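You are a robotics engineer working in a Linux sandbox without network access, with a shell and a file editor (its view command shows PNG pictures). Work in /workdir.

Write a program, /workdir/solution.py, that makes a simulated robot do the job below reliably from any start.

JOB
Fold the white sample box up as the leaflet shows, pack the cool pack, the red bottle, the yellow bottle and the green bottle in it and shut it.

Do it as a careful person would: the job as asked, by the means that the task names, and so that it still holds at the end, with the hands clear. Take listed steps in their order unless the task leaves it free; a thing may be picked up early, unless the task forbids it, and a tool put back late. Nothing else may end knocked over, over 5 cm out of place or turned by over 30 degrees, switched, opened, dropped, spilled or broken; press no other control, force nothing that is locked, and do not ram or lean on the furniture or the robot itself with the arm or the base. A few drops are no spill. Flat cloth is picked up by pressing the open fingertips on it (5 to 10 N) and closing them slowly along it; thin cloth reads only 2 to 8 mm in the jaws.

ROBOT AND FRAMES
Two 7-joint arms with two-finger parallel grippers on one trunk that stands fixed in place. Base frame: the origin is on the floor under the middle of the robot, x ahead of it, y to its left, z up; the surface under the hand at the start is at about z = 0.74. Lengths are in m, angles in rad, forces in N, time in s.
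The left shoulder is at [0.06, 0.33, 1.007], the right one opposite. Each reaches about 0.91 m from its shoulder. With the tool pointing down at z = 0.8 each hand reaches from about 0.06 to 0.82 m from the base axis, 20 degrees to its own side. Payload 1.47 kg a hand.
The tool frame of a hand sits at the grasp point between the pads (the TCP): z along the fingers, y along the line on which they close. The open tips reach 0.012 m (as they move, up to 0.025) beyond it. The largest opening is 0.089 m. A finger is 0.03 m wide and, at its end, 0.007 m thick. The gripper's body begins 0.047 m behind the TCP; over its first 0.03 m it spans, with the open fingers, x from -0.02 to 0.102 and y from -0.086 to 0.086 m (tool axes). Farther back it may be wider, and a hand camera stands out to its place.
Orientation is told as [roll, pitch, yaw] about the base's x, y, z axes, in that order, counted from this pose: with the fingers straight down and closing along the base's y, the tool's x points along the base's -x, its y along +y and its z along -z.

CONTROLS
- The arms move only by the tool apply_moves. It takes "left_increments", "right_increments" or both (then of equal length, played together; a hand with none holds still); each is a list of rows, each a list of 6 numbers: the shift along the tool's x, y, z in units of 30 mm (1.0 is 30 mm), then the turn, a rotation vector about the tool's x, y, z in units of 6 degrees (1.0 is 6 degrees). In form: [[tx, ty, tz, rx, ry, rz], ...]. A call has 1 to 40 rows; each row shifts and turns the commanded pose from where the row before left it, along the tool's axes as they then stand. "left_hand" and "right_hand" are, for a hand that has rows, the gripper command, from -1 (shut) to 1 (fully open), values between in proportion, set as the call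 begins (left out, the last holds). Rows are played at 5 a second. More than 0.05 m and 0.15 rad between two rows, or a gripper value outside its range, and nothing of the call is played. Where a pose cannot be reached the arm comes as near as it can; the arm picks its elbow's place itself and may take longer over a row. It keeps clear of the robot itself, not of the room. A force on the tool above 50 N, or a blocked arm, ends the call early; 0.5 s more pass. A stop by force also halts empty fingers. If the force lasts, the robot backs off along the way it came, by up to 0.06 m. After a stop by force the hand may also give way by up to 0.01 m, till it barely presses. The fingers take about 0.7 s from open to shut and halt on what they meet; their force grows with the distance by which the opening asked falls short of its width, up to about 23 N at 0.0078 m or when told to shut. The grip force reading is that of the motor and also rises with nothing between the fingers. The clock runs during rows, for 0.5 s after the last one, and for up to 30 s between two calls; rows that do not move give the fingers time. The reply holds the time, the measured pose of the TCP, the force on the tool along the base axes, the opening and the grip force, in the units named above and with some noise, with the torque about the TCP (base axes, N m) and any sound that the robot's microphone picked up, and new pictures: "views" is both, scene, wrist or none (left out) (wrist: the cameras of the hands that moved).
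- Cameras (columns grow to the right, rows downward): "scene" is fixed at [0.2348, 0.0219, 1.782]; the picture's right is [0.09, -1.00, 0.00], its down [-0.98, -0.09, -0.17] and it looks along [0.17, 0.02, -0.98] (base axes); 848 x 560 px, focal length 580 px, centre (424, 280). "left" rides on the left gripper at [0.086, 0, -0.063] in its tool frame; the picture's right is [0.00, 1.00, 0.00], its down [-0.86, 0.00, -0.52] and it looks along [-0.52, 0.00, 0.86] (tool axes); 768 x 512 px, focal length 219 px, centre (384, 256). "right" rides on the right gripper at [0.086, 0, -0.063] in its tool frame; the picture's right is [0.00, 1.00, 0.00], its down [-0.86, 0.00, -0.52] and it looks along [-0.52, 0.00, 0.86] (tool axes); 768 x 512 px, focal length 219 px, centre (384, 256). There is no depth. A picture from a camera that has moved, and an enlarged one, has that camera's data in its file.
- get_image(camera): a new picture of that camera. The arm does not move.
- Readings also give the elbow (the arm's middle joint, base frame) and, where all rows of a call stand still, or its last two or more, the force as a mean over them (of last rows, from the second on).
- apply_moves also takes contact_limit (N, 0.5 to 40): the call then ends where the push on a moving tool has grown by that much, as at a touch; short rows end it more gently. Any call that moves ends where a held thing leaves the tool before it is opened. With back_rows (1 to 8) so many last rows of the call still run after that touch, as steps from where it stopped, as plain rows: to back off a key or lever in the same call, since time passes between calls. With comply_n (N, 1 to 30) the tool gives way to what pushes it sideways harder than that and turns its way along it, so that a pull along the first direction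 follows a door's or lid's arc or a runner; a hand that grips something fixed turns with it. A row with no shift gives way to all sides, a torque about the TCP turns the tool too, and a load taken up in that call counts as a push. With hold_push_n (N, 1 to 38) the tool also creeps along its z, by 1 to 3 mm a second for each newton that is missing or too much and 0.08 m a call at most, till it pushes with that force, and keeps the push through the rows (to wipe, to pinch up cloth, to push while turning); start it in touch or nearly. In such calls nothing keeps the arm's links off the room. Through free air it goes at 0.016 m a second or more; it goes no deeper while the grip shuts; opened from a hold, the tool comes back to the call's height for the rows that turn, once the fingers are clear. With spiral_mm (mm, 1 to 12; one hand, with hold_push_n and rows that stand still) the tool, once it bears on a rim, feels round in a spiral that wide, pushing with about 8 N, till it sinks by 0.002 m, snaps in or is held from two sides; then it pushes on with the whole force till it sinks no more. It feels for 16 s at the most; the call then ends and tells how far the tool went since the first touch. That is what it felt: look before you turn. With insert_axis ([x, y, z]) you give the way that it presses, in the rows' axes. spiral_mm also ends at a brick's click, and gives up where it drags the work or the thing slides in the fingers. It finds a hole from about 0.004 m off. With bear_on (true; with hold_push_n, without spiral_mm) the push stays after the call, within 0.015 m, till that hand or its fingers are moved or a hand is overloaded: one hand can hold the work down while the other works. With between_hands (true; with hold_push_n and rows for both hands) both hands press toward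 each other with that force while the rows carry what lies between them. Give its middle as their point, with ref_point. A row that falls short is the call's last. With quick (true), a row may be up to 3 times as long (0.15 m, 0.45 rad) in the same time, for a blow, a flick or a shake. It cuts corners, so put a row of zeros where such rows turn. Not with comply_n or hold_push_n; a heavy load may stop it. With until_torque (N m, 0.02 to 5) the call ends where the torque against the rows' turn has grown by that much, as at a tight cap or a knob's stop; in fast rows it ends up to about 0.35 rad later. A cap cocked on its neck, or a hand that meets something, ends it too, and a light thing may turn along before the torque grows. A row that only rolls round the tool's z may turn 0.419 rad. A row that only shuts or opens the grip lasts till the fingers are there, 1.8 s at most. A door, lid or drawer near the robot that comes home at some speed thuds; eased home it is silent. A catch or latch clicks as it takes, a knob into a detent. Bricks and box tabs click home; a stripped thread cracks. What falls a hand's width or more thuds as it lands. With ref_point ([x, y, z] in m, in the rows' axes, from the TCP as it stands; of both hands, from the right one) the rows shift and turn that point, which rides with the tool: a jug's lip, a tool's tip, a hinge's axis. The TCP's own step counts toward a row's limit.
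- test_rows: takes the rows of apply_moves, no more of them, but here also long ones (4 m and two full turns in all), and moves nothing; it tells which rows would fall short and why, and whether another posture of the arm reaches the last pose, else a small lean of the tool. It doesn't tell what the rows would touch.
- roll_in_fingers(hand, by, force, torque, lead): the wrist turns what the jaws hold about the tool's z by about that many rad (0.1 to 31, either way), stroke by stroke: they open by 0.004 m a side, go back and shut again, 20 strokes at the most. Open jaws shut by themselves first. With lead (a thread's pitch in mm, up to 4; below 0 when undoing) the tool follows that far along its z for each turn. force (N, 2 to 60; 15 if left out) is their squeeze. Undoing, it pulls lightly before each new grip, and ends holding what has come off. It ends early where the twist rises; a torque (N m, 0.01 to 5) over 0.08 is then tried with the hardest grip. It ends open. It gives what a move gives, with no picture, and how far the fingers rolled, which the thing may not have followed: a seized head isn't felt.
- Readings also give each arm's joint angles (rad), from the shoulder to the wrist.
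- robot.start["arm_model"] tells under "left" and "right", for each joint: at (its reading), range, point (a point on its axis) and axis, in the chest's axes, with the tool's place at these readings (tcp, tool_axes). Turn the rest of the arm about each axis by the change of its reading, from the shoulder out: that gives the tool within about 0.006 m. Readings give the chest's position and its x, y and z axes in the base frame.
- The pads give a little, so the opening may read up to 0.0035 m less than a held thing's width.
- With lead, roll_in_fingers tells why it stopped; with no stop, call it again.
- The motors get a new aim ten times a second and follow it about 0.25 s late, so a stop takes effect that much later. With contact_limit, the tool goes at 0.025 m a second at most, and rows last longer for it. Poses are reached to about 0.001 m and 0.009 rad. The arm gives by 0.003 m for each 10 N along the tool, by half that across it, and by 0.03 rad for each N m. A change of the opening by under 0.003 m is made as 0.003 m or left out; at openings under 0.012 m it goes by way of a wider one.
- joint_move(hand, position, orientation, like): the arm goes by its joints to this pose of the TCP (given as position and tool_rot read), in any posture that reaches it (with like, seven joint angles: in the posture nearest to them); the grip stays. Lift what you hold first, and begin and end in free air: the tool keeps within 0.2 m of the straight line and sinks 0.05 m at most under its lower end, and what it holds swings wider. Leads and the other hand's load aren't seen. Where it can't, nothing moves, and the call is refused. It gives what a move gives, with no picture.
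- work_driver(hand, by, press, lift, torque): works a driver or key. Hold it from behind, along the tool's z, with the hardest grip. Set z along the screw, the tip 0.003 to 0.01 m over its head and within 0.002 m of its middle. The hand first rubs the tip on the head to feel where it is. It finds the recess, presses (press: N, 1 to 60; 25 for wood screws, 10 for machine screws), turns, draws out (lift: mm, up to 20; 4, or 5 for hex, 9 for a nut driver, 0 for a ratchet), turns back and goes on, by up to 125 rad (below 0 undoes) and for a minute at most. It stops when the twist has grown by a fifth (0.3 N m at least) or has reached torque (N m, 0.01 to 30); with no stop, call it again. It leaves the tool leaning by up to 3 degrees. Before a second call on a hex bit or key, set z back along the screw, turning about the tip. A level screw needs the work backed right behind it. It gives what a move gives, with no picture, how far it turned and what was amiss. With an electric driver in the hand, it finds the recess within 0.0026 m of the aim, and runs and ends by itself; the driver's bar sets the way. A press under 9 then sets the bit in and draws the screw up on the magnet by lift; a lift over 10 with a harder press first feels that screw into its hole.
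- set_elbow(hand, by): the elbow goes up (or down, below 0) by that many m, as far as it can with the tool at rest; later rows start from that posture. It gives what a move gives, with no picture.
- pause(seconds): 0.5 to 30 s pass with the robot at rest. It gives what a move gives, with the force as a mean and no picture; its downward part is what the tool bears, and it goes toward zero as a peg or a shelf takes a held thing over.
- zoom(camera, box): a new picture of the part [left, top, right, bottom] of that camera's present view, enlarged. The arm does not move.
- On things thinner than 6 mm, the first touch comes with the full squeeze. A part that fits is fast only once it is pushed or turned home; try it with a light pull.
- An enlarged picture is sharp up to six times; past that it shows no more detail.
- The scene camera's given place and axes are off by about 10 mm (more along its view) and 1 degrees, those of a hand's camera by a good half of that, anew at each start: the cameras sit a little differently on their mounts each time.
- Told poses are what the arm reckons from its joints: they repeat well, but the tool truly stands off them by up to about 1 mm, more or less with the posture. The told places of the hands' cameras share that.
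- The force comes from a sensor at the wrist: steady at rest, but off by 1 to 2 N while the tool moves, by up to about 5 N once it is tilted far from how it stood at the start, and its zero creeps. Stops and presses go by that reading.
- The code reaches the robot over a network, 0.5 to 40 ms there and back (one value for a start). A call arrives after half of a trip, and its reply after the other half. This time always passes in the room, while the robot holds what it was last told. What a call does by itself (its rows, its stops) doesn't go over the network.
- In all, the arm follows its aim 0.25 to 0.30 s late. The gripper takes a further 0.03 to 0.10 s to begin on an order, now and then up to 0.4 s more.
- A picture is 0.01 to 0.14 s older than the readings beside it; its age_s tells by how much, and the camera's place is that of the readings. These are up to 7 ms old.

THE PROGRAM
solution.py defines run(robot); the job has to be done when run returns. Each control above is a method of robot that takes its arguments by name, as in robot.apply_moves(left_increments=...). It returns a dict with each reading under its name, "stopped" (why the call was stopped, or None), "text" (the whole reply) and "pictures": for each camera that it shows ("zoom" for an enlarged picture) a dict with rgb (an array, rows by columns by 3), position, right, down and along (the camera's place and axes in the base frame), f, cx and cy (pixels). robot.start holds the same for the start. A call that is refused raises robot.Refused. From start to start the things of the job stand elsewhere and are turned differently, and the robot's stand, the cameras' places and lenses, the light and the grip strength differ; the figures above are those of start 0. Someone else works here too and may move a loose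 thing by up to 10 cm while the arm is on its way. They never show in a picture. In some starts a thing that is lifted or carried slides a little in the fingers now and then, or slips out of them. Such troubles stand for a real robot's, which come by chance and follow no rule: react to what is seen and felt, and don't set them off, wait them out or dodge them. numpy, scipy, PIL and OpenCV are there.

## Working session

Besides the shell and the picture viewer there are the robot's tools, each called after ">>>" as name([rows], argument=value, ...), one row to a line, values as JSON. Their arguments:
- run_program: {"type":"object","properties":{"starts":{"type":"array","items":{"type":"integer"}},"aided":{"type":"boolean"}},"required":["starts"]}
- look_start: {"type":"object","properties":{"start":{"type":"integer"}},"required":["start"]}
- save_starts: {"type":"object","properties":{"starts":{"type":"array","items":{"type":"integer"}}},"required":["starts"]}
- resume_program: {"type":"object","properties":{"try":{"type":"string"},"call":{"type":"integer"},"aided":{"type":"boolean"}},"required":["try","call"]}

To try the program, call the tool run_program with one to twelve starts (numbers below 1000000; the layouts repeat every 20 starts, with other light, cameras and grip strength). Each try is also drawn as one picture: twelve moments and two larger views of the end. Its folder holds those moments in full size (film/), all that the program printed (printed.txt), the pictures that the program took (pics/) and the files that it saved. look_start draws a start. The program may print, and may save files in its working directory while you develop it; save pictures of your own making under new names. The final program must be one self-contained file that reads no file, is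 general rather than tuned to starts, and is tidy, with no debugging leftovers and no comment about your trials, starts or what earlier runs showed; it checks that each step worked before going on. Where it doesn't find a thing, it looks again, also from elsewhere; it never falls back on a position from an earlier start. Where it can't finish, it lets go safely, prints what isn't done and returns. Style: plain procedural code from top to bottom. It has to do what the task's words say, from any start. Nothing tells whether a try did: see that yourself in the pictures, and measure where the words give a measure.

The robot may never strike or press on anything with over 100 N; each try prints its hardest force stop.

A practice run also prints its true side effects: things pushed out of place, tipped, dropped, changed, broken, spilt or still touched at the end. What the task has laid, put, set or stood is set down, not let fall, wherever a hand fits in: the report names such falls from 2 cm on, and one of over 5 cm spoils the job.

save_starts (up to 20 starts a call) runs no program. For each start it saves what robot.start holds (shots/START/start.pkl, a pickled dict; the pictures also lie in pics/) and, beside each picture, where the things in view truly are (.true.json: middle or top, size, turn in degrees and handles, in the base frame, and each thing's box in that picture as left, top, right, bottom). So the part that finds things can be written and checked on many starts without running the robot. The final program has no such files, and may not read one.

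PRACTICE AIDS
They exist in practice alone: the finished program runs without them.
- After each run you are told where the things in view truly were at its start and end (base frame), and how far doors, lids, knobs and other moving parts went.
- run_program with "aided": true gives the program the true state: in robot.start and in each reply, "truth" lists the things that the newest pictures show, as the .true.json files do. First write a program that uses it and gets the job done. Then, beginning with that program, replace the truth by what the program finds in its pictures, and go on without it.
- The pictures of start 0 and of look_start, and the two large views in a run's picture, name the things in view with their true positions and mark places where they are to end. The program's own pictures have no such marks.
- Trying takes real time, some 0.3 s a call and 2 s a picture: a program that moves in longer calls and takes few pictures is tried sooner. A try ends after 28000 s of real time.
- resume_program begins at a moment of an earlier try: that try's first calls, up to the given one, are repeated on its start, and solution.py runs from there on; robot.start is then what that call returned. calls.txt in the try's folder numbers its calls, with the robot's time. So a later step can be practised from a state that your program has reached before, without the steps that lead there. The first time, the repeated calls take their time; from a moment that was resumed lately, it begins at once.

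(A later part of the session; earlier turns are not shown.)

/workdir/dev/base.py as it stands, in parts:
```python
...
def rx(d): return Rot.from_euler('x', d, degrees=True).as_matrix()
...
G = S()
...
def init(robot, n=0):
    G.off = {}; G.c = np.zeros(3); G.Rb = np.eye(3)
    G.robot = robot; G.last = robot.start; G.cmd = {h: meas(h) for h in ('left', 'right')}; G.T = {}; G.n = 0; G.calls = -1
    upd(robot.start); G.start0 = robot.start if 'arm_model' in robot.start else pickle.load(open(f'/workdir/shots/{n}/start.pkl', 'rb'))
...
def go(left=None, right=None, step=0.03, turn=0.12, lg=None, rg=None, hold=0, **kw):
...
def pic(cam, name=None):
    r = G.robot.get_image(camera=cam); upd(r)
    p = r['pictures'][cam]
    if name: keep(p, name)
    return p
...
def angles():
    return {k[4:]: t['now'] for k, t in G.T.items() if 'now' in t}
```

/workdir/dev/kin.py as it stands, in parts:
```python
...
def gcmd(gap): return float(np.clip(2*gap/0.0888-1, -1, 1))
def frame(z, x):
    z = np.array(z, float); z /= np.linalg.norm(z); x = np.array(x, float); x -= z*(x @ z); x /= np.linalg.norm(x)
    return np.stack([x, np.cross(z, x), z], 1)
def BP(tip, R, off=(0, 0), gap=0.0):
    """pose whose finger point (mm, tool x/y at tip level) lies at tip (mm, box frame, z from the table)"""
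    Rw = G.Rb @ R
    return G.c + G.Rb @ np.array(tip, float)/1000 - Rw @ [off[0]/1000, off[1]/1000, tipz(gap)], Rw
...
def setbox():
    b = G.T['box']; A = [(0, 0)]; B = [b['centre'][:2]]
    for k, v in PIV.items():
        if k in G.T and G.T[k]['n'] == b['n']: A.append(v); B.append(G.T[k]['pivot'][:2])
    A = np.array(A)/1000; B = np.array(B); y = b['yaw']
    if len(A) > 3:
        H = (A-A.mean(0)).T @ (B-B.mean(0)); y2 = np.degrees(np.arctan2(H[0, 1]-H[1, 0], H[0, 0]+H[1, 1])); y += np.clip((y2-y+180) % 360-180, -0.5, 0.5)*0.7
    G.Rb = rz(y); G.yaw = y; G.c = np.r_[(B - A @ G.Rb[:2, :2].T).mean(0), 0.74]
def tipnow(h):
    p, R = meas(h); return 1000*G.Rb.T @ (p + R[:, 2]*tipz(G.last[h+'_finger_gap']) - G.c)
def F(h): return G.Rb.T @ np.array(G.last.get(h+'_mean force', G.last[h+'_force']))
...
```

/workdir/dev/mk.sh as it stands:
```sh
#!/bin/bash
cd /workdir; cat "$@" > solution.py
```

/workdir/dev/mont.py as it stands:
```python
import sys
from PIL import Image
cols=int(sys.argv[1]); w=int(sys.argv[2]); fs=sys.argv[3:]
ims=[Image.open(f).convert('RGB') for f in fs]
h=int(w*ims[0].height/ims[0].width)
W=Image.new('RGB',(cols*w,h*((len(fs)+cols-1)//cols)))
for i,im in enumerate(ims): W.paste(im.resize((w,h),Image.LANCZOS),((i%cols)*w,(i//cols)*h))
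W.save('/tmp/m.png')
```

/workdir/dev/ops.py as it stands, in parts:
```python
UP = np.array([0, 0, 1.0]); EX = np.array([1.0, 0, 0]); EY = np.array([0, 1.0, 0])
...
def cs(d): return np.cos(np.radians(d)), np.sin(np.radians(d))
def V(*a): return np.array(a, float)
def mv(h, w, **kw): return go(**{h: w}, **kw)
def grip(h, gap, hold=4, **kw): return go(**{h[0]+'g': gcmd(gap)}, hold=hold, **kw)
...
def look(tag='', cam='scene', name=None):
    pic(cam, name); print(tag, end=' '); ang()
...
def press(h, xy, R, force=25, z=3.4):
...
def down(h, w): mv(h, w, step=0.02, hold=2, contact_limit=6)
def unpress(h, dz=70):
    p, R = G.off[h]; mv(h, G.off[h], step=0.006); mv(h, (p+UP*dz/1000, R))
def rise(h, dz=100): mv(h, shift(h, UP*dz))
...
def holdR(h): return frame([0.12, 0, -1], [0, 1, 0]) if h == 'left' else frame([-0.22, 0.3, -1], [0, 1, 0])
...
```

>>> resume_program(try="runs/019_start6", call=69, aided=true)

```text
start 6: the program ran to its end; ended at 162 s after 14 calls; force stops 0; side effects: lab box is still touched; picture: runs/021_start6/film.png
truly, at the start (base frame, m): white sample box middle [0.473, 0.152, 0.741], turned -4.0 degrees; cool pack middle [0.52, -0.296, 0.758], turned -68.0 degrees; white sample box inside top [0.473, 0.154, 0.743], turned -4.0 degrees; red bottle middle [0.421, -0.214, 0.763], turned -68.0 degrees; yellow bottle middle [0.477, -0.191, 0.763], turned -68.0 degrees; green bottle middle [0.532, -0.168, 0.763], turned -68.0 degrees; white sample board middle [0.497, -0.24, 0.744], turned -68.0 degrees; white sample box front wall middle [0.466, 0.061, 0.741], turned to -0.0 degrees (shut 90.0, open 0.0); white sample box left side middle [0.355, 0.16, 0.741], turned to 0.0 degrees (shut 90.0, open 0.0);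 white sample box wall top middle [0.465, 0.037, 0.741], turned to -0.0 degrees (shut 90.0, open 0.0); white sample box back wall middle [0.479, 0.243, 0.741], turned to -0.0 degrees (shut 90.0, open 0.0); white sample box left front ear middle [0.349, 0.067, 0.741], turned to -0.0 degrees (shut 90.0, open 0.0); white sample box inner wall middle [0.463, 0.012, 0.741], turned to 0.0 degrees (shut 90.0, open 0.0); white sample box left back ear middle [0.361, 0.25, 0.741], turned to 0.0 degrees (shut 90.0, open 0.0); white sample box right side middle [0.591, 0.144, 0.741], turned to 0.0 degrees (shut 90.0, open 0.0); white sample box right front ear middle [0.584, 0.051, 0.741], turned to -0.0 degrees (shut 90.0, open 0.0)
truly, at the end (base frame, m): white sample box middle [0.437, 0.224, 0.741], turned -63.0 degrees; cool pack middle [0.52, -0.296, 0.758], turned -68.0 degrees; white sample box inside top [0.438, 0.225, 0.743], turned -63.0 degrees; red bottle middle [0.421, -0.214, 0.763], turned -68.0 degrees; yellow bottle middle [0.477, -0.191, 0.763], turned -68.0 degrees; green bottle middle [0.532, -0.168, 0.763], turned -68.0 degrees; white sample box right front ear middle [0.416, 0.119, 0.774], turned to 87.7 degrees (shut 90.0, open 0.0); white sample box front wall middle [0.356, 0.183, 0.742], turned to 0.2 degrees (shut 90.0, open 0.0); white sample box right side middle [0.486, 0.128, 0.76], turned to 58.5 degrees (shut 90.0, open 0.0); white sample box left front ear middle [0.341, 0.266, 0.772], turned to 87.6 degrees (shut 90.0, open 0.0); white sample box wall top middle [0.334, 0.172, 0.742], turned to -0.3 degrees (shut 90.0, open 0.0); white sample box back wall middle [0.518, 0.265, 0.741], turned to 0.0 degrees (shut 90.0, open 0.0); white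 sample box inner wall middle [0.312, 0.161, 0.742], turned to -0.1 degrees (shut 90.0, open 0.0); white sample box right back ear middle [0.566, 0.169, 0.76], turned to -1.0 degrees (shut 90.0, open 0.0); white sample box left side middle [0.389, 0.319, 0.761], turned to 65.0 degrees (shut 90.0, open 0.0); white sample box left back ear middle [0.47, 0.359, 0.761], turned to -0.7 degrees (shut 90.0, open 0.0)
truly, parts that move: white sample box front wall turns from 90 (shut) to 0 (open) degrees: -0 at the start, -0 to 9.1 on the way, 0.2 at the end; white sample box left side turns from 90 (shut) to 0 (open) degrees: 0 at the start, 0 to 65 on the way, 65 at the end; white sample box wall top turns from 90 (shut) to 0 (open) degrees: -0 at the start, -0.3 to 3.7 on the way, -0.3 at the end; white sample box back wall turns from 90 (shut) to 0 (open) degrees: -0 at the start, -0 to -0 on the way, 0 at the end; white sample box left front ear turns from 90 (shut) to 0 (open) degrees: -0 at the start, -0 to 87.6 on the way, 87.6 at the end; white sample box inner wall turns from 90 (shut) to 0 (open) degrees: 0 at the start, -0.1 to 2.7 on the way, -0.1 at the end; white sample box left back ear turns from 90 (shut) to 0 (open) degrees: 0 at the start, -0.7 to 0 on the way, -0.7 at the end; white sample box right side turns from 90 (shut) to 0 (open) degrees: 0 at the start, 0 to 58.5 on the way, 58.5 at the end
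     {'left front ear': 87.6, 'right side': 58.5, 'right front ear': 87.7, 'right back ear': -1.0, 'left side': 65.0} [437. 225. 742.] -63.0 0 t 134 call 1
press right 1 [ 24.8 -15.5   7.3] [ 0.   0.9 31.4]
  pre [ 0.4 -0.1 -1.7] [-3.3 -2.   1.6]
  pre [ 1.7  0.1 -1.6] [-8.6 -3.5  1.6]
  pre [ 1.9  0.2 -1.5] [-7.9 -6.   1.1]
  a 12.5 meas 12.9 r 89.9 n 9.7 tan 2.0 [-8.6 -4.7 -1. ]
  a 50 meas 52.1 r 89.8 n 0.4 tan 0.7 [-0.3 -0.7 -0.2]
pried     {'left front ear': 87.6, 'right side': 58.5, 'right front ear': 87.7, 'right back ear': -1.0, 'left side': 65.0, 'left back ear': -0.7} [ 1. -0.  1.] -63.0 0 t 160 call 12
  off [ 0.1  0.4 -0. ]
lifted     {'left front ear': 87.6, 'right side': 58.5, 'right front ear': 87.7, 'right back ear': -1.0, 'left side': 65.0, 'left back ear': -0.7} [ 1. -0.  1.] -63.0 0 t 162 call 14
```

```bash
cd /workdir; cat > dev/e9.py <<'E'
def AA(*n):
    a = angles(); return [a.get(k) for k in n]
FR = ('front wall', 'wall top', 'inner wall', 'left side', 'right side', 'left front ear', 'right front ear')
def see(w, tag, F0=0, names=FR, cam=None):
    if cam: pic(cam)
    pic('scene'); b = G.T['box']
    print(tag, tipnow(w).round(1), (F(w)-F0).round(1), 'g %.1f' % (1000*G.last[w+'_finger_gap']), AA(*names), (1000*G.Rb.T @ (np.array(b['centre'])-G.c)).round(0), b['yaw'], b['tilt'], G.calls)
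def run(robot):
    init(robot, 6); look(); setbox()
    RL = frame(-UP, -EX); RL = frame(-UP, EY); RT = frame([-0.643, 0, -0.766], EY)
    go(left=BP([-120, 0, 70], RL), right=BP([125, -140, 70], RT))
    down('right', BP([120, -140, 7], RT))
    down('left', BP([-120, 0, 45], RL)); F0 = F('left')
    for z in (38, 34, 31):
        mv('left', BP([-122, 0, z], RL), step=0.004, hold=2); see('left', 'rock', F0)
    F0 = F('right')
    mv('right', BP([86, -140, 7], RT), step=0.008, hold=2); see('right', 'under', F0, cam='right')
    mv('left', BP([-120, 0, 80], RL)); see('right', 'rest', F0)
    RH = holdR('left')
    mv('left', BP([-30, 20, 80], RH)); press('left', [-30, 20], RH, 25); see('right', 'held', F0)
    def at(a):
        c, s = cs(a); return BP([86-14*max(0, a-45)/45, -69-71*c-(16*s+0*c), 71*s-9*c+0], RT)
    for aa in ((15, 20, 25, 30), (40, 50, 60), (70, 80, 90)):
        mv('right', [at(a) for a in aa], step=0.008, hold=2); see('right', 'a%d' % aa[-1], F0)
    mv('right', [at(70), at(50), BP([125, -150, 60], RT)]); see('right', 'free', F0); unpress('left')
E
dev/mk.sh dev/base.py dev/kin.py dev/ops.py dev/e9.py
```

```text
(no output)
```

>>> resume_program(try="runs/019_start6", call=69, aided=true)

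```text
start 6: the program ran to its end; ended at 165 s after 29 calls; force stops 0; side effects: none; picture: runs/022_start6/film.png
truly, at the start (base frame, m): white sample box middle [0.473, 0.152, 0.741], turned -4.0 degrees; cool pack middle [0.52, -0.296, 0.758], turned -68.0 degrees; white sample box inside top [0.473, 0.154, 0.743], turned -4.0 degrees; red bottle middle [0.421, -0.214, 0.763], turned -68.0 degrees; yellow bottle middle [0.477, -0.191, 0.763], turned -68.0 degrees; green bottle middle [0.532, -0.168, 0.763], turned -68.0 degrees; white sample board middle [0.497, -0.24, 0.744], turned -68.0 degrees; white sample box front wall middle [0.466, 0.061, 0.741], turned to -0.0 degrees (shut 90.0, open 0.0); white sample box left side middle [0.355, 0.16, 0.741], turned to 0.0 degrees (shut 90.0, open 0.0); white sample box wall top middle [0.465, 0.037, 0.741], turned to -0.0 degrees (shut 90.0, open 0.0); white sample box back wall middle [0.479, 0.243, 0.741], turned to -0.0 degrees (shut 90.0, open 0.0); white sample box left front ear middle [0.349, 0.067, 0.741], turned to -0.0 degrees (shut 90.0, open 0.0); white sample box inner wall middle [0.463, 0.012, 0.741], turned to 0.0 degrees (shut 90.0, open 0.0); white sample box left back ear middle [0.361, 0.25, 0.741], turned to 0.0 degrees (shut 90.0, open 0.0); white sample box right side middle [0.591, 0.144, 0.741], turned to 0.0 degrees (shut 90.0, open 0.0); white sample box right front ear middle [0.584, 0.051, 0.741], turned to -0.0 degrees (shut 90.0, open 0.0)
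truly, at the end (base frame, m): white sample box middle [0.438, 0.223, 0.742], turned -63.0 degrees; cool pack middle [0.52, -0.296, 0.758], turned -68.0 degrees; white sample box inside top [0.439, 0.224, 0.743], turned -63.0 degrees; red bottle middle [0.421, -0.214, 0.763], turned -68.0 degrees; yellow bottle middle [0.477, -0.191, 0.763], turned -68.0 degrees; green bottle middle [0.532, -0.168, 0.763], turned -68.0 degrees; white sample box left side middle [0.39, 0.318, 0.761], turned to 62.8 degrees (shut 90.0, open 0.0); white sample box right front ear middle [0.417, 0.117, 0.774], turned to 87.7 degrees (shut 90.0, open 0.0); white sample box left front ear middle [0.341, 0.266, 0.773], turned to 87.6 degrees (shut 90.0, open 0.0); white sample box back wall middle [0.519, 0.264, 0.741], turned to -0.0 degrees (shut 90.0, open 0.0); white sample box front wall middle [0.357, 0.182, 0.742], turned to 0.0 degrees (shut 90.0, open 0.0); white sample box inner wall middle [0.313, 0.159, 0.742], turned to -0.0 degrees (shut 90.0, open 0.0); white sample box wall top middle [0.335, 0.171, 0.742], turned to -0.0 degrees (shut 90.0, open 0.0); white sample box right side middle [0.487, 0.127, 0.76], turned to 58.5 degrees (shut 90.0, open 0.0); white sample box right back ear middle [0.567, 0.168, 0.76], turned to -1.0 degrees (shut 90.0, open 0.0); white sample box lid middle [0.595, 0.303, 0.742], turned to 0.0 degrees (shut 90.0, open 0.0)
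truly, parts that move: white sample box front wall turns from 90 (shut) to 0 (open) degrees: -0 at the start, -0 to -0 on the way, 0 at the end; white sample box left side turns from 90 (shut) to 0 (open) degrees: 0 at the start, 0 to 65 on the way, 62.8 at the end; white sample box wall top turns from 90 (shut) to 0 (open) degrees: -0 at the start, -0 to -0 on the way, -0 at the end; white sample box back wall turns from 90 (shut) to 0 (open) degrees: -0 at the start, -0 to -0 on the way, -0 at the end; white sample box left front ear turns from 90 (shut) to 0 (open) degrees: -0 at the start, -0 to 87.6 on the way, 87.6 at the end; white sample box inner wall turns from 90 (shut) to 0 (open) degrees: 0 at the start, 0 to 0 on the way, -0 at the end; white sample box left back ear turns from 90 (shut) to 0 (open) degrees: 0 at the start, -0.7 to 0 on the way, -0.7 at the end; white sample box right side turns from 90 (shut) to 0 (open) degrees: 0 at the start, 0 to 58.5 on the way, 58.5 at the end
     {'left front ear': 87.6, 'right side': 58.5, 'right front ear': 87.7, 'right back ear': -1.0, 'left side': 65.0} [437. 225. 742.] -63.0 0 t 134 call 1
rock [-121.8    0.    37.4] [-0.4  0.1  0.7] g 0.0 [0.0, -0.0, -0.0, 64.3, 58.5, 87.6, 87.7] [ 1. -0.  2.] -63.0 0 6
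rock [-121.7    0.2   34.2] [-0.1  0.1  0.1] g 0.0 [0.0, -0.0, -0.0, 64.4, 58.5, 87.6, 87.7] [2. 0. 2.] -63.0 0 8
rock [-122.     0.7   32.6] [-1.4 -0.4  3.5] g 0.0 [0.0, -0.0, -0.0, 63.2, 58.5, 87.6, 87.7] [2. 0. 1.] -63.0 0 10
under [  85.5 -139.5    6.6] [-0.2  0.  -0.1] g 0.0 [0.0, -0.0, -0.0, 62.9, 58.5, 87.6, 87.7] [2. 0. 1.] -63.0 0 13
rest [  85.6 -139.4    6.6] [ 0.1 -0.3 -0.1] g 0.0 [0.0, -0.0, -0.0, 62.8, 58.5, 87.6, 87.7] [2. 0. 2.] -63.0 0 15
press left 0 [-29.7  20.    2.6] [ 1.   0.8 21.8]
held [  85.7 -139.8    6.8] [-0. -0.  0.] g 0.0 [0.0, -0.0, -0.0, 62.8, 58.5, 87.6, 87.7] [2. 0. 1.] -63.0 0 19
a30 [  85.5 -138.5   27.5] [-0.2  0.   0. ] g 0.0 [0.0, -0.0, -0.0, 62.8, 58.5, 87.6, 87.7] [2. 0. 1.] -63.0 0 21
a60 [  81.1 -118.6   56.6] [-0.3  0.1  0. ] g 0.0 [0.0, -0.0, -0.0, 62.8, 58.5, 87.6, 87.7] [2. 0. 1.] -63.0 0 23
a90 [ 71.3 -85.7  70.9] [-0.2  0.1 -0.1] g 0.0 [0.0, -0.0, -0.0, 62.8, 58.5, 87.6, 87.7] [2. 0. 1.] -63.0 0 25
free [ 125.1 -150.4   59.2] [0.  0.3 0.1] g 0.0 [0.0, -0.0, -0.0, 62.8, 58.5, 87.6, 87.7] [2. 0. 1.] -63.0 0 27
```

```bash
cd /workdir; python3 - <<'E'
s=open('dev/e9.py').read()
a=s.index("    RL = frame(-UP, -EX)"); b=s.index("    F0 = F('right')")
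s=s[:a]+'''    RT = frame([-0.643, 0, -0.766], EY)
    def W(a, r, gap=0.003, s=-1):
        c, sn = cs(a); d = V(s*c, 0, sn); return BP(V(96.5*s, 0, 1.5)+d*r, frame(-d, EY), gap=gap)
    go(left=W(65, 80), right=BP([125, -140, 70], RT), lg=gcmd(0.04))
    down('right', BP([120, -140, 7], RT))
    down('left', W(65, 16)); F0 = F('left')
    grip('left', 0); see('left', 'pinch', F0)
    for a in (55, 45):
        mv('left', W(a, 16), step=0.004, turn=0.05, hold=2); see('left', 'rock', F0)
'''+s[b:]
s=s.replace("mv('left', BP([-120, 0, 80], RL)); see","mv('left', W(56, 16), turn=0.05); grip('left', 0.03); mv('left', W(56, 80), lg=None); grip('left', 0); see")
open('dev/e9.py','w').write(s)
E
dev/mk.sh dev/base.py dev/kin.py dev/ops.py dev/e9.py
```

```text
(no output)
```

>>> resume_program(try="runs/019_start6", call=69, aided=true)

```text
start 6: the program ran to its end; ended at 174 s after 32 calls; force stops 0; side effects: none; picture: runs/023_start6/film.png
truly, at the start (base frame, m): white sample box middle [0.473, 0.152, 0.741], turned -4.0 degrees; cool pack middle [0.52, -0.296, 0.758], turned -68.0 degrees; white sample box inside top [0.473, 0.154, 0.743], turned -4.0 degrees; red bottle middle [0.421, -0.214, 0.763], turned -68.0 degrees; yellow bottle middle [0.477, -0.191, 0.763], turned -68.0 degrees; green bottle middle [0.532, -0.168, 0.763], turned -68.0 degrees; white sample board middle [0.497, -0.24, 0.744], turned -68.0 degrees; white sample box front wall middle [0.466, 0.061, 0.741], turned to -0.0 degrees (shut 90.0, open 0.0); white sample box left side middle [0.355, 0.16, 0.741], turned to 0.0 degrees (shut 90.0, open 0.0); white sample box wall top middle [0.465, 0.037, 0.741], turned to -0.0 degrees (shut 90.0, open 0.0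); white sample box back wall middle [0.479, 0.243, 0.741], turned to -0.0 degrees (shut 90.0, open 0.0); white sample box left front ear middle [0.349, 0.067, 0.741], turned to -0.0 degrees (shut 90.0, open 0.0); white sample box inner wall middle [0.463, 0.012, 0.741], turned to 0.0 degrees (shut 90.0, open 0.0); white sample box left back ear middle [0.361, 0.25, 0.741], turned to 0.0 degrees (shut 90.0, open 0.0); white sample box right side middle [0.591, 0.144, 0.741], turned to 0.0 degrees (shut 90.0, open 0.0); white sample box right front ear middle [0.584, 0.051, 0.741], turned to -0.0 degrees (shut 90.0, open 0.0)
truly, at the end (base frame, m): white sample box middle [0.435, 0.225, 0.742], turned -63.0 degrees; cool pack middle [0.52, -0.296, 0.758], turned -68.0 degrees; white sample box inside top [0.437, 0.226, 0.743], turned -63.0 degrees; red bottle middle [0.421, -0.214, 0.763], turned -68.0 degrees; yellow bottle middle [0.477, -0.191, 0.763], turned -68.0 degrees; green bottle middle [0.532, -0.168, 0.763], turned -68.0 degrees; white sample box right front ear middle [0.413, 0.119, 0.774], turned to 87.7 degrees (shut 90.0, open 0.0); white sample box left side middle [0.387, 0.322, 0.759], turned to 56.1 degrees (shut 90.0, open 0.0); white sample box left front ear middle [0.337, 0.272, 0.774], turned to 87.6 degrees (shut 90.0, open 0.0); white sample box back wall middle [0.517, 0.265, 0.741], turned to -0.0 degrees (shut 90.0, open 0.0); white sample box front wall middle [0.354, 0.184, 0.742], turned to 0.1 degrees (shut 90.0, open 0.0); white sample box inner wall middle [0.31, 0.162, 0.742], turned to -0.0 degrees (shut 90.0, open 0.0); white sample box right side middle [0.483, 0.128, 0.76], turned to 58.5 degrees (shut 90.0, open 0.0);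 white sample box wall top middle [0.332, 0.173, 0.742], turned to -0.0 degrees (shut 90.0, open 0.0); white sample box right back ear middle [0.564, 0.168, 0.76], turned to -1.0 degrees (shut 90.0, open 0.0); white sample box lid middle [0.593, 0.304, 0.742], turned to 0.0 degrees (shut 90.0, open 0.0)
truly, parts that move: white sample box front wall turns from 90 (shut) to 0 (open) degrees: -0 at the start, -0 to 0.1 on the way, 0.1 at the end; white sample box left side turns from 90 (shut) to 0 (open) degrees: 0 at the start, 0 to 65.2 on the way, 56.1 at the end; white sample box wall top turns from 90 (shut) to 0 (open) degrees: -0 at the start, -0 to -0 on the way, -0 at the end; white sample box back wall turns from 90 (shut) to 0 (open) degrees: -0 at the start, -0.1 to -0 on the way, -0 at the end; white sample box left front ear turns from 90 (shut) to 0 (open) degrees: -0 at the start, -0 to 87.6 on the way, 87.6 at the end; white sample box inner wall turns from 90 (shut) to 0 (open) degrees: 0 at the start, 0 to 0 on the way, -0 at the end; white sample box left back ear turns from 90 (shut) to 0 (open) degrees: 0 at the start, -0.7 to 0 on the way, -0.7 at the end; white sample box right side turns from 90 (shut) to 0 (open) degrees: 0 at the start, 0 to 58.5 on the way, 58.5 at the end
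     {'left front ear': 87.6, 'right side': 58.5, 'right front ear': 87.7, 'right back ear': -1.0, 'left side': 65.0} [437. 225. 742.] -63.0 0 t 134 call 1
pinch [-103.3    0.6   15.5] [0.1 0.1 0.4] g 2.8 [0.0, -0.0, -0.0, 65.2, 58.5, 87.6, 87.7] [-1. -1.  2.] -63.0 0 6
rock [-106.     0.7   14.3] [-0.1 -0.3  0.7] g 2.8 [0.1, -0.0, -0.0, 55.2, 58.5, 87.6, 87.7] [-0.  0.  2.] -63.0 0 8
rock [-108.4    0.5   12.7] [ 0.3 -0.3  0.5] g 2.8 [0.1, -0.0, -0.0, 45.3, 58.5, 87.6, 87.7] [-1. -1.  2.] -64.0 0 10
under [  85.5 -139.9    6.9] [0.  0.2 0. ] g 0.0 [0.1, -0.0, -0.0, 45.3, 58.5, 87.6, 87.7] [-1. -1.  2.] -64.0 0 13
rest [  85.6 -139.9    7. ] [-0.1  0.1 -0. ] g 0.0 [0.1, -0.0, -0.0, 56.1, 58.5, 87.6, 87.7] [-1. -1.  2.] -63.0 0 18
press left 0 [-30.1  20.1   2.7] [-0.1  1.1 21.8]
held [  85.6 -140.1    7.1] [-0.1  0.1 -0.1] g 0.0 [0.1, -0.0, -0.0, 56.1, 58.5, 87.6, 87.7] [-1. -1.  1.] -63.0 0 22
a30 [  85.2 -138.6   27.5] [-0.1 -0.  -0. ] g 0.0 [0.1, -0.0, -0.0, 56.1, 58.5, 87.6, 87.7] [-1. -1.  1.] -63.0 0 24
a60 [  80.9 -118.3   56.8] [-0.2  0.1 -0.1] g 0.0 [0.1, -0.0, -0.0, 56.1, 58.5, 87.6, 87.7] [-1. -1.  1.] -63.0 0 26
a90 [ 71.4 -85.5  70.4] [-0.2  0.1 -0. ] g 0.0 [0.1, -0.0, -0.0, 56.1, 58.5, 87.6, 87.7] [-1. -1.  1.] -63.0 0 28
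free [ 124.8 -150.3   59.5] [-0.3  0.5  0. ] g 0.0 [0.1, -0.0, -0.0, 56.1, 58.5, 87.6, 87.7] [-1. -1.  1.] -63.0 0 30
```

```bash
cd /workdir; python3 - <<'E'
s=open('dev/e9.py').read()
a=s.index("    def W(a"); b=s.index("    F0 = F('right')")
s=s[:a]+'''    def W(a, z=12, x=-96.5, gap=0.003):
        piv = V(0, 190, 0); Q = rx(-a); return BP(piv + Q @ (V(x, 0, z)-piv), Q @ frame(-UP, EY), gap=gap)
    go(left=W(0, 70, -100), right=BP([125, -140, 70], RT), lg=gcmd(0.06))
    down('right', BP([120, -140, 7], RT))
    down('left', W(0, 12, -100)); F0 = F('left')
    mv('left', W(0), lg=-1, step=0.001, hold=2); see('left', 'pinch', F0)
    mv('left', W(6), step=0.006, turn=0.05, hold=2); see('left', 'rock', F0); print(G.T['box inner wall']['centre'])
'''+s[b:]
s=s.replace("mv('left', W(56, 16), turn=0.05); grip('left', 0.03); mv('left', W(56, 80), lg=None); grip('left', 0); see","mv('left', W(0), step=0.006, hold=2); see('right', 'down', F0); grip('left', 0.05); mv('left', W(0, 80)); grip('left', 0); see")
open('dev/e9.py','w').write(s)
E
dev/mk.sh dev/base.py dev/kin.py dev/ops.py dev/e9.py
```

```text
(no output)
```

>>> resume_program(try="runs/019_start6", call=69, aided=true)

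```text
start 6: the program ran to its end; ended at 175 s after 32 calls; force stops 0; side effects: none; picture: runs/024_start6/film.png
truly, at the start (base frame, m): white sample box middle [0.473, 0.152, 0.741], turned -4.0 degrees; cool pack middle [0.52, -0.296, 0.758], turned -68.0 degrees; white sample box inside top [0.473, 0.154, 0.743], turned -4.0 degrees; red bottle middle [0.421, -0.214, 0.763], turned -68.0 degrees; yellow bottle middle [0.477, -0.191, 0.763], turned -68.0 degrees; green bottle middle [0.532, -0.168, 0.763], turned -68.0 degrees; white sample board middle [0.497, -0.24, 0.744], turned -68.0 degrees; white sample box front wall middle [0.466, 0.061, 0.741], turned to -0.0 degrees (shut 90.0, open 0.0); white sample box left side middle [0.355, 0.16, 0.741], turned to 0.0 degrees (shut 90.0, open 0.0); white sample box wall top middle [0.465, 0.037, 0.741], turned to -0.0 degrees (shut 90.0, open 0.0); white sample box back wall middle [0.479, 0.243, 0.741], turned to -0.0 degrees (shut 90.0, open 0.0); white sample box left front ear middle [0.349, 0.067, 0.741], turned to -0.0 degrees (shut 90.0, open 0.0); white sample box inner wall middle [0.463, 0.012, 0.741], turned to 0.0 degrees (shut 90.0, open 0.0); white sample box left back ear middle [0.361, 0.25, 0.741], turned to 0.0 degrees (shut 90.0, open 0.0); white sample box right side middle [0.591, 0.144, 0.741], turned to 0.0 degrees (shut 90.0, open 0.0); white sample box right front ear middle [0.584, 0.051, 0.741], turned to -0.0 degrees (shut 90.0, open 0.0)
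truly, at the end (base frame, m): white sample box middle [0.434, 0.232, 0.742], turned -66.0 degrees; cool pack middle [0.52, -0.296, 0.758], turned -68.0 degrees; white sample box inside top [0.435, 0.233, 0.743], turned -66.0 degrees; red bottle middle [0.421, -0.214, 0.763], turned -68.0 degrees; yellow bottle middle [0.477, -0.191, 0.763], turned -68.0 degrees; green bottle middle [0.532, -0.168, 0.763], turned -68.0 degrees; white sample box left side middle [0.391, 0.326, 0.762], turned to 72.3 degrees (shut 90.0, open 0.0); white sample box right front ear middle [0.407, 0.127, 0.774], turned to 87.5 degrees (shut 90.0, open 0.0); white sample box left front ear middle [0.341, 0.275, 0.77], turned to 87.5 degrees (shut 90.0, open 0.0); white sample box back wall middle [0.516, 0.269, 0.742], turned to 0.0 degrees (shut 90.0, open 0.0); white sample box front wall middle [0.351, 0.195, 0.742], turned to 0.4 degrees (shut 90.0, open 0.0); white sample box right side middle [0.477, 0.133, 0.76], turned to 58.6 degrees (shut 90.0, open 0.0); white sample box wall top middle [0.328, 0.185, 0.742], turned to 1.2 degrees (shut 90.0, open 0.0); white sample box right back ear middle [0.56, 0.17, 0.76], turned to -1.0 degrees (shut 90.0, open 0.0); white sample box inner wall middle [0.306, 0.175, 0.743], turned to 1.3 degrees (shut 90.0, open 0.0); white sample box lid middle [0.594, 0.304, 0.742], turned to -0.0 degrees (shut 90.0, open 0.0)
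truly, parts that move: white sample box front wall turns from 90 (shut) to 0 (open) degrees: -0 at the start, -0 to 13.4 on the way, 0.4 at the end; white sample box left side turns from 90 (shut) to 0 (open) degrees: 0 at the start, 0 to 92.2 on the way, 72.3 at the end; white sample box wall top turns from 90 (shut) to 0 (open) degrees: -0 at the start, -0 to 3.2 on the way, 1.2 at the end; white sample box back wall turns from 90 (shut) to 0 (open) degrees: -0 at the start, -0 to 2.5 on the way, 0 at the end; white sample box left front ear turns from 90 (shut) to 0 (open) degrees: -0 at the start, -0 to 87.6 on the way, 87.5 at the end; white sample box inner wall turns from 90 (shut) to 0 (open) degrees: 0 at the start, 0 to 1.6 on the way, 1.3 at the end; white sample box left back ear turns from 90 (shut) to 0 (open) degrees: 0 at the start, -0.7 to 0 on the way, -0.7 at the end; white sample box right side turns from 90 (shut) to 0 (open) degrees: 0 at the start, 0 to 58.6 on the way, 58.6 at the end
     {'left front ear': 87.6, 'right side': 58.5, 'right front ear': 87.7, 'right back ear': -1.0, 'left side': 65.0} [437. 225. 742.] -63.0 0 t 134 call 1
pinch [-96.5   1.7  13.6] [-1.3 -0.4  5. ] g 2.8 [0.0, 0.0, 0.0, 89.9, 58.5, 87.6, 87.6] [0. 1. 2.] -63.0 0 6
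rock [-96.5   3.   31.8] [-0.2  0.  -0.2] g 2.8 [0.0, 0.0, 0.0, 88.4, 58.5, 87.6, 87.6] [ 0.  1. 17.] -63.0 6 8
[0.313, 0.162, 0.772]
under [  86.1 -139.7    6.4] [ 2.2 -0.3 -0.5] g 0.0 [0.7, 0.0, 0.0, 90.0, 58.5, 87.6, 87.6] [-0.  0. 19.] -64.0 6 11
down [  86.3 -140.     5.6] [ 2.6 -0.1 -2.7] g 0.0 [13.4, 3.2, 1.6, 92.2, 58.5, 87.6, 87.6] [ 1. -0.  9.] -64.0 4 13
rest [  85.5 -139.7    6.7] [-0.   0.2 -0. ] g 0.0 [0.4, 1.2, 1.3, 72.3, 58.5, 87.5, 87.5] [-8.  1.  2.] -66.0 0 17
press left 1 [-29.7  20.6   2.8] [ 1.   1.3 23.5]
held [  85.5 -139.9    6.8] [-0.1  0.2 -0.1] g 0.0 [0.4, 1.2, 1.3, 72.3, 58.5, 87.5, 87.5] [-8.  1.  1.] -66.0 0 22
a30 [  85.1 -138.9   27.9] [-0.1  0.2 -0.2] g 0.0 [0.4, 1.2, 1.3, 72.3, 58.5, 87.5, 87.5] [-8.  1.  1.] -66.0 0 24
a60 [  80.9 -118.1   57.2] [-0.1  0.1 -0.2] g 0.0 [0.4, 1.2, 1.3, 72.3, 58.5, 87.5, 87.5] [-8.  1.  1.] -66.0 0 26
a90 [ 71.8 -85.6  70.8] [-0.1  0.2  0. ] g 0.0 [0.4, 1.2, 1.3, 72.3, 58.5, 87.5, 87.5] [-8.  1.  1.] -66.0 0 28
free [ 124.8 -150.3   59.6] [-0.2  0.5  0.1] g 0.0 [0.4, 1.2, 1.3, 72.3, 58.6, 87.5, 87.5] [-8.  1.  1.] -66.0 0 30
```

```bash
cd /workdir; python3 - <<'E'
s=open('dev/e9.py').read()
a=s.index("def run(robot)")
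s=s[:a]+'''
def front2(x0=20, yh=-15):
    def W(a, z=7, x=-96.5, gap=0.003):
        piv = V(0, 115, 0); Q = rx(-a); return BP(piv + Q @ (V(x, yh, z)-piv), Q @ frame(-UP, EY), gap=gap)
    def RT(t): return frame([0, cs(t)[1], -cs(t)[0]], EX)
    def P(y, z, t=0): return BP([x0, y, z], RT(t))
    def touch(ye, ze, t, up):
        c, s = cs(t); half = 13 if up > 12 else 7
        return P(ye - half*c + up*s, ze - half*s - up*c, t)
    w = 'right'
    go(left=W(0, 70, -100), right=P(-185, 70, 30), lg=gcmd(0.06))
    print('q', G.last['right_joint angles'], tipnow(w))
    down(w, P(-178, 8, 30))
    down('left', W(0, 7, -100)); FL = F('left'); F0 = F(w)
    mv('left', W(0), lg=-1, step=0.001, hold=2); see('left', 'pinch', FL)
    mv('left', W(11), step=0.006, turn=0.05, hold=2); see('left', 'rock', FL); print(G.T['box inner wall']['centre'], angles())
    def edge(p, a):
        piv = V(0, 115, 0); return (piv + rx(-p) @ (V(0, -69-90.3*cs(a)[0], 90.3*cs(a)[1])-piv))[1:]
    e = edge(11, 0); print(e)
    mv(w, touch(*e, 30, 43), step=0.008, hold=2); see(w, 'under', F0, cam=w)
    for pp in ((9.5, 8, 6.5), (5, 3.5, 2, 0)):
        go(left=[W(p) for p in pp], right=[touch(*edge(p, 35*(1-p/11)), 30, 43) for p in pp], step=0.005, hold=2); see(w, 'down', F0)
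    mv('left', W(0, 4), hold=2); see('left', 'hold', FL)
    mv(w, [touch(*edge(0, a), t, u) for a, t, u in ((42, 25, 40), (50, 18, 34), (58, 10, 28), (66, 0, 20))], step=0.008, turn=0.08, hold=2); see(w, '66', F0)
    mv(w, [touch(*edge(0, a), 0, 18) for a in (74, 82)] + [P(-77.5, 75)], step=0.008, hold=2); see(w, '90', F0, cam=w)
    for aa in ((10, 20, 30), (40, 50, 60), (70, 80, 90)):
        mv(w, [P(-69+30*cs(a)[1]-1.5*cs(a)[0]-7, 44.7+30*cs(a)[0]+1.5*cs(a)[1]) for a in aa], step=0.008, hold=2); see(w, 'a%d' % aa[-1], F0, cam=w)
    g = 0.042; RW = RT(0)
    mv(w, BP([x0, -54, 46], RW, gap=g), rg=gcmd(g), step=0.004, hold=3); see(w, 'open', F0, cam=w)
    for z in (36, 24, 12):
        mv(w, BP([x0, -54, z], RW, gap=g), step=0.004, hold=2); see(w, 'z%d' % z, F0, cam=w)
    r = go(right=BP([x0, -65.6, 12], RW, gap=g), rg=-1, step=0.003, hold=4); print(r['text'][-300:]); see(w, 'shut', F0, cam=w)
    grip(w, 0.03); rise(w, 90); see(w, 'free', F0, cam=w)
    grip('left', 0.04); rise('left', 90); see(w, 'free', F0, cam='left')
def run(robot):
    init(robot, 6); look(); setbox()
    front2()
'''
open('dev/e9.py','w').write(s)
E
dev/mk.sh dev/base.py dev/kin.py dev/ops.py dev/e9.py
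```

```text
(no output)
```

>>> resume_program(try="runs/019_start6", call=69, aided=true)

```text
start 6: the program crashed; ended at 174 s after 44 calls; force stops 0; side effects: lab box front is still touched; lab box left side is still touched; lab box inner is still touched; picture: runs/025_start6/film.png
truly, at the start (base frame, m): white sample box middle [0.473, 0.152, 0.741], turned -4.0 degrees; cool pack middle [0.52, -0.296, 0.758], turned -68.0 degrees; white sample box inside top [0.473, 0.154, 0.743], turned -4.0 degrees; red bottle middle [0.421, -0.214, 0.763], turned -68.0 degrees; yellow bottle middle [0.477, -0.191, 0.763], turned -68.0 degrees; green bottle middle [0.532, -0.168, 0.763], turned -68.0 degrees; white sample board middle [0.497, -0.24, 0.744], turned -68.0 degrees; white sample box front wall middle [0.466, 0.061, 0.741], turned to -0.0 degrees (shut 90.0, open 0.0); white sample box left side middle [0.355, 0.16, 0.741], turned to 0.0 degrees (shut 90.0, open 0.0); white sample box wall top middle [0.465, 0.037, 0.741], turned to -0.0 degrees (shut 90.0, open 0.0); white sample box back wall middle [0.479, 0.243, 0.741], turned to -0.0 degrees (shut 90.0, open 0.0); white sample box left front ear middle [0.349, 0.067, 0.741], turned to -0.0 degrees (shut 90.0, open 0.0); white sample box inner wall middle [0.463, 0.012, 0.741], turned to 0.0 degrees (shut 90.0, open 0.0); white sample box left back ear middle [0.361, 0.25, 0.741], turned to 0.0 degrees (shut 90.0, open 0.0); white sample box right side middle [0.591, 0.144, 0.741], turned to 0.0 degrees (shut 90.0, open 0.0); white sample box right front ear middle [0.584, 0.051, 0.741], turned to -0.0 degrees (shut 90.0, open 0.0)
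truly, at the end (base frame, m): white sample box middle [0.438, 0.224, 0.742], turned -63.0 degrees; cool pack middle [0.52, -0.296, 0.758], turned -68.0 degrees; white sample box inside top [0.44, 0.225, 0.743], turned -63.0 degrees; red bottle middle [0.421, -0.214, 0.763], turned -68.0 degrees; yellow bottle middle [0.477, -0.191, 0.763], turned -68.0 degrees; green bottle middle [0.532, -0.168, 0.763], turned -68.0 degrees; white sample box left side middle [0.395, 0.31, 0.763], turned to 89.9 degrees (shut 90.0, open 0.0); white sample box wall top middle [0.376, 0.193, 0.786], turned to 65.5 degrees (shut 90.0, open 0.0); white sample box inner wall middle [0.397, 0.203, 0.794], turned to 12.4 degrees (shut 90.0, open 0.0); white sample box front wall middle [0.375, 0.192, 0.763], turned to 84.8 degrees (shut 90.0, open 0.0); white sample box left front ear middle [0.348, 0.256, 0.763], turned to 89.3 degrees (shut 90.0, open 0.0); white sample box right front ear middle [0.429, 0.127, 0.771], turned to 119.1 degrees (shut 90.0, open 0.0); white sample box left back ear middle [0.475, 0.351, 0.763], turned to -0.7 degrees (shut 90.0, open 0.0); white sample box right side middle [0.486, 0.131, 0.762], turned to 67.8 degrees (shut 90.0, open 0.0); white sample box back wall middle [0.519, 0.265, 0.741], turned to 0.1 degrees (shut 90.0, open 0.0); white sample box right back ear middle [0.566, 0.171, 0.761], turned to -1.0 degrees (shut 90.0, open 0.0)
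truly, parts that move: white sample box front wall turns from 90 (shut) to 0 (open) degrees: -0 at the start, -0 to 91.8 on the way, 84.8 at the end; white sample box left side turns from 90 (shut) to 0 (open) degrees: 0 at the start, 0 to 91.6 on the way, 89.9 at the end; white sample box wall top turns from 90 (shut) to 0 (open) degrees: -0 at the start, -0 to 65.5 on the way, 65.5 at the end; white sample box back wall turns from 90 (shut) to 0 (open) degrees: -0 at the start, -0 to 2.7 on the way, 0.1 at the end; white sample box left front ear turns from 90 (shut) to 0 (open) degrees: -0 at the start, -0 to 116.3 on the way, 89.3 at the end; white sample box inner wall turns from 90 (shut) to 0 (open) degrees: 0 at the start, 0 to 12.7 on the way, 12.4 at the end; white sample box left back ear turns from 90 (shut) to 0 (open) degrees: 0 at the start, -0.7 to 0 on the way, -0.7 at the end; white sample box right side turns from 90 (shut) to 0 (open) degrees: 0 at the start, 0 to 67.8 on the way, 67.8 at the end
  1. 23.] -63.0 11 8
[0.315, 0.163, 0.79] {'left front ear': 87.6, 'right side': 58.5, 'right front ear': 87.6, 'right back ear': -1.0, 'front wall': 0.0, 'wall top': 0.0, 'left side': 90.1, 'back wall': 2.7, 'inner wall': -0.0, 'right lid wing': 0.0, 'left back ear': -0.7, 'left lid wing': 0.0}
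[-154.2603   52.3389]
under [  19.7 -145.3    7.8] [ 1.5 -2.9  0.4] g 0.0 [0.0, 0.0, 0.0, 90.0, 58.5, 87.6, 87.6] [-1.  4. 23.] -63.0 11 11
down [  19.2 -143.4    8.8] [ 1.1 -3.1 -0.2] g 0.0 [8.1, 4.6, 3.8, 90.4, 58.5, 87.6, 87.6] [-0.  3. 14.] -63.0 7 13
down [  19.8 -134.2    6.4] [ 1.1 -3.9 -0.4] g 0.0 [21.9, 9.8, 8.4, 90.5, 58.5, 87.6, 87.6] [-1.  4.  2.] -62.0 1 15
hold [-96.8 -11.8   7.9] [-2.8  1.9  8.5] g 3.2 [22.2, 9.8, 8.4, 90.4, 58.5, 87.6, 87.6] [-1.  4.  2.] -62.0 0 17
66 [  20.2 -119.    62.1] [ 0.3 -1.7 -0.8] g 0.0 [57.2, 7.7, 6.8, 91.6, 58.5, 88.5, 87.6] [0. 3. 4.] -62.0 2 19
90 [ 19.7 -77.9  74.8] [ 0.1 -1.7 -1. ] g 0.0 [86.7, 6.3, 5.4, 90.6, 58.5, 89.4, 88.3] [1. 3. 3.] -63.0 1 22
a30 [ 20.3 -63.2  71.7] [ 1.7 -4.   0.8] g 0.0 [91.5, 13.0, 10.5, 89.8, 58.6, 108.9, 97.1] [1. 4. 2.] -62.0 0 25
a60 [ 19.7 -51.3  65.4] [ 3.3 -7.5  7. ] g 0.0 [91.6, 30.4, 12.7, 89.8, 58.8, 112.3, 105.1] [0. 6. 1.] -62.0 0 28
a90 [ 18.8 -46.   64. ] [  7.9 -19.9  29.1] g 0.0 [91.8, 35.2, 9.3, 89.9, 59.0, 116.3, 107.0] [-2.  9.  1.] -61.0 0 31
open [ 19.2 -52.   51. ] [ 1.3 -1.5  5.6] g 45.2 [90.7, 34.7, 10.7, 89.9, 59.2, 93.5, 105.3] [-0.  5.  1.] -62.0 0 34
z36 [ 18.9 -50.8  42.8] [0.9 0.4 6.7] g 46.8 [90.2, 35.5, 11.0, 89.9, 59.2, 89.7, 104.9] [0. 3. 1.] -62.0 0 37
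z24 [ 19.  -50.8  34.7] [ 2.5 -3.5 13. ] g 48.0 [90.2, 35.4, 11.1, 89.8, 59.3, 89.7, 105.0] [0. 3. 1.] -62.0 0 40
z12 [ 18.5 -49.8  33.8] [  6.8 -13.7  30.9] g 49.2 [90.6, 35.9, 11.2, 89.9, 59.4, 91.6, 106.0] [0. 3. 1.] -62.0 0 43
STOP stopped in row 6 (right hand): the held thing left the tool; the commanded pose is now the measured one
Traceback (most recent call last):
  File "solution.py", line 351, in run
    front2()
    ~~~~~~^^
  File "solution.py", line 346, in front2
    r = go(right=BP([x0, -65.6, 12], RW, gap=g), rg=-1, step=0.003, hold=4); print(r['text'][-300:]); see(w, 'shut', F0, cam=w)
  File "solution.py", line 58, in go
    raise RuntimeError('stopped')
RuntimeError: stopped
```

```bash
cd /workdir; head -8 runs/025_start6/printed.txt | cut -c1-250; ls runs/025_start6/pics | grep right.png | tr '\n' ' '; python3 dev/mont.py 3 512 $(ls runs/025_start6/pics/*right.png | head -9); sed -n 88,115p runs/025_start6/calls.txt | tr '\n' ';'
```

```text
     {'left front ear': 87.6, 'right side': 58.5, 'right front ear': 87.7, 'right back ear': -1.0, 'left side': 65.0} [437. 225. 742.] -63.0 0 t 134 call 1
q [2.517, 0.55, -1.204, 2.454, 0.48, 0.171, 2.096] [  19.8063 -184.4685   70.6675]
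pinch [-96.9 -14.2   7.8] [-1.2 -0.3  5. ] g 2.8 [0.0, 0.0, -0.0, 90.0, 58.5, 87.6, 87.6] [-1. -1.  1.] -63.0 0 6
rock [-96.3 -10.8  31.8] [ 0.2 -0.1  0. ] g 2.8 [0.0, 0.0, -0.0, 90.1, 58.5, 87.6, 87.6] [ 0.  1. 23.] -63.0 11 8
[0.315, 0.163, 0.79] {'left front ear': 87.6, 'right side': 58.5, 'right front ear': 87.6, 'right back ear': -1.0, 'front wall': 0.0, 'wall top': 0.0, 'left side': 90.1, 'back wall': 2.7, 'inner wall': -0.0, 'right lid wing': 0.0, 'left back ear': -0
[-154.2603   52.3389]
under [  19.7 -145.3    7.8] [ 1.5 -2.9  0.4] g 0.0 [0.0, 0.0, 0.0, 90.0, 58.5, 87.6, 87.6] [-1.  4. 23.] -63.0 11 11
down [  19.2 -143.4    8.8] [ 1.1 -3.1 -0.2] g 0.0 [8.1, 4.6, 3.8, 90.4, 58.5, 87.6, 87.6] [-0.  3. 14.] -63.0 7 13
104_right.png 115_right.png 118_right.png 121_right.png 124_right.png 127_right.png 130_right.png 133_right.png 136_right.png 88 158.3 s get_image;89 160.7 s apply_moves;90 160.7 s get_image;91 160.8 s get_image;92 162.4 s apply_moves;93 162.4 s get_image;94 162.4 s get_image;95 164.0 s apply_moves;96 164.1 s get_image;97 164.1 s get_image;98 165.7 s apply_moves;99 165.7 s get_image;100 165.8 s get_image;101 167.6 s apply_moves;102 167.6 s get_image;103 167.6 s get_image;104 169.2 s apply_moves;105 169.2 s get_image;106 169.3 s get_image;107 170.9 s apply_moves;108 170.9 s get_image;109 171.0 s get_image;110 172.6 s apply_moves;111 172.6 s get_image;112 172.6 s get_image;113 174.5 s apply_moves;
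```

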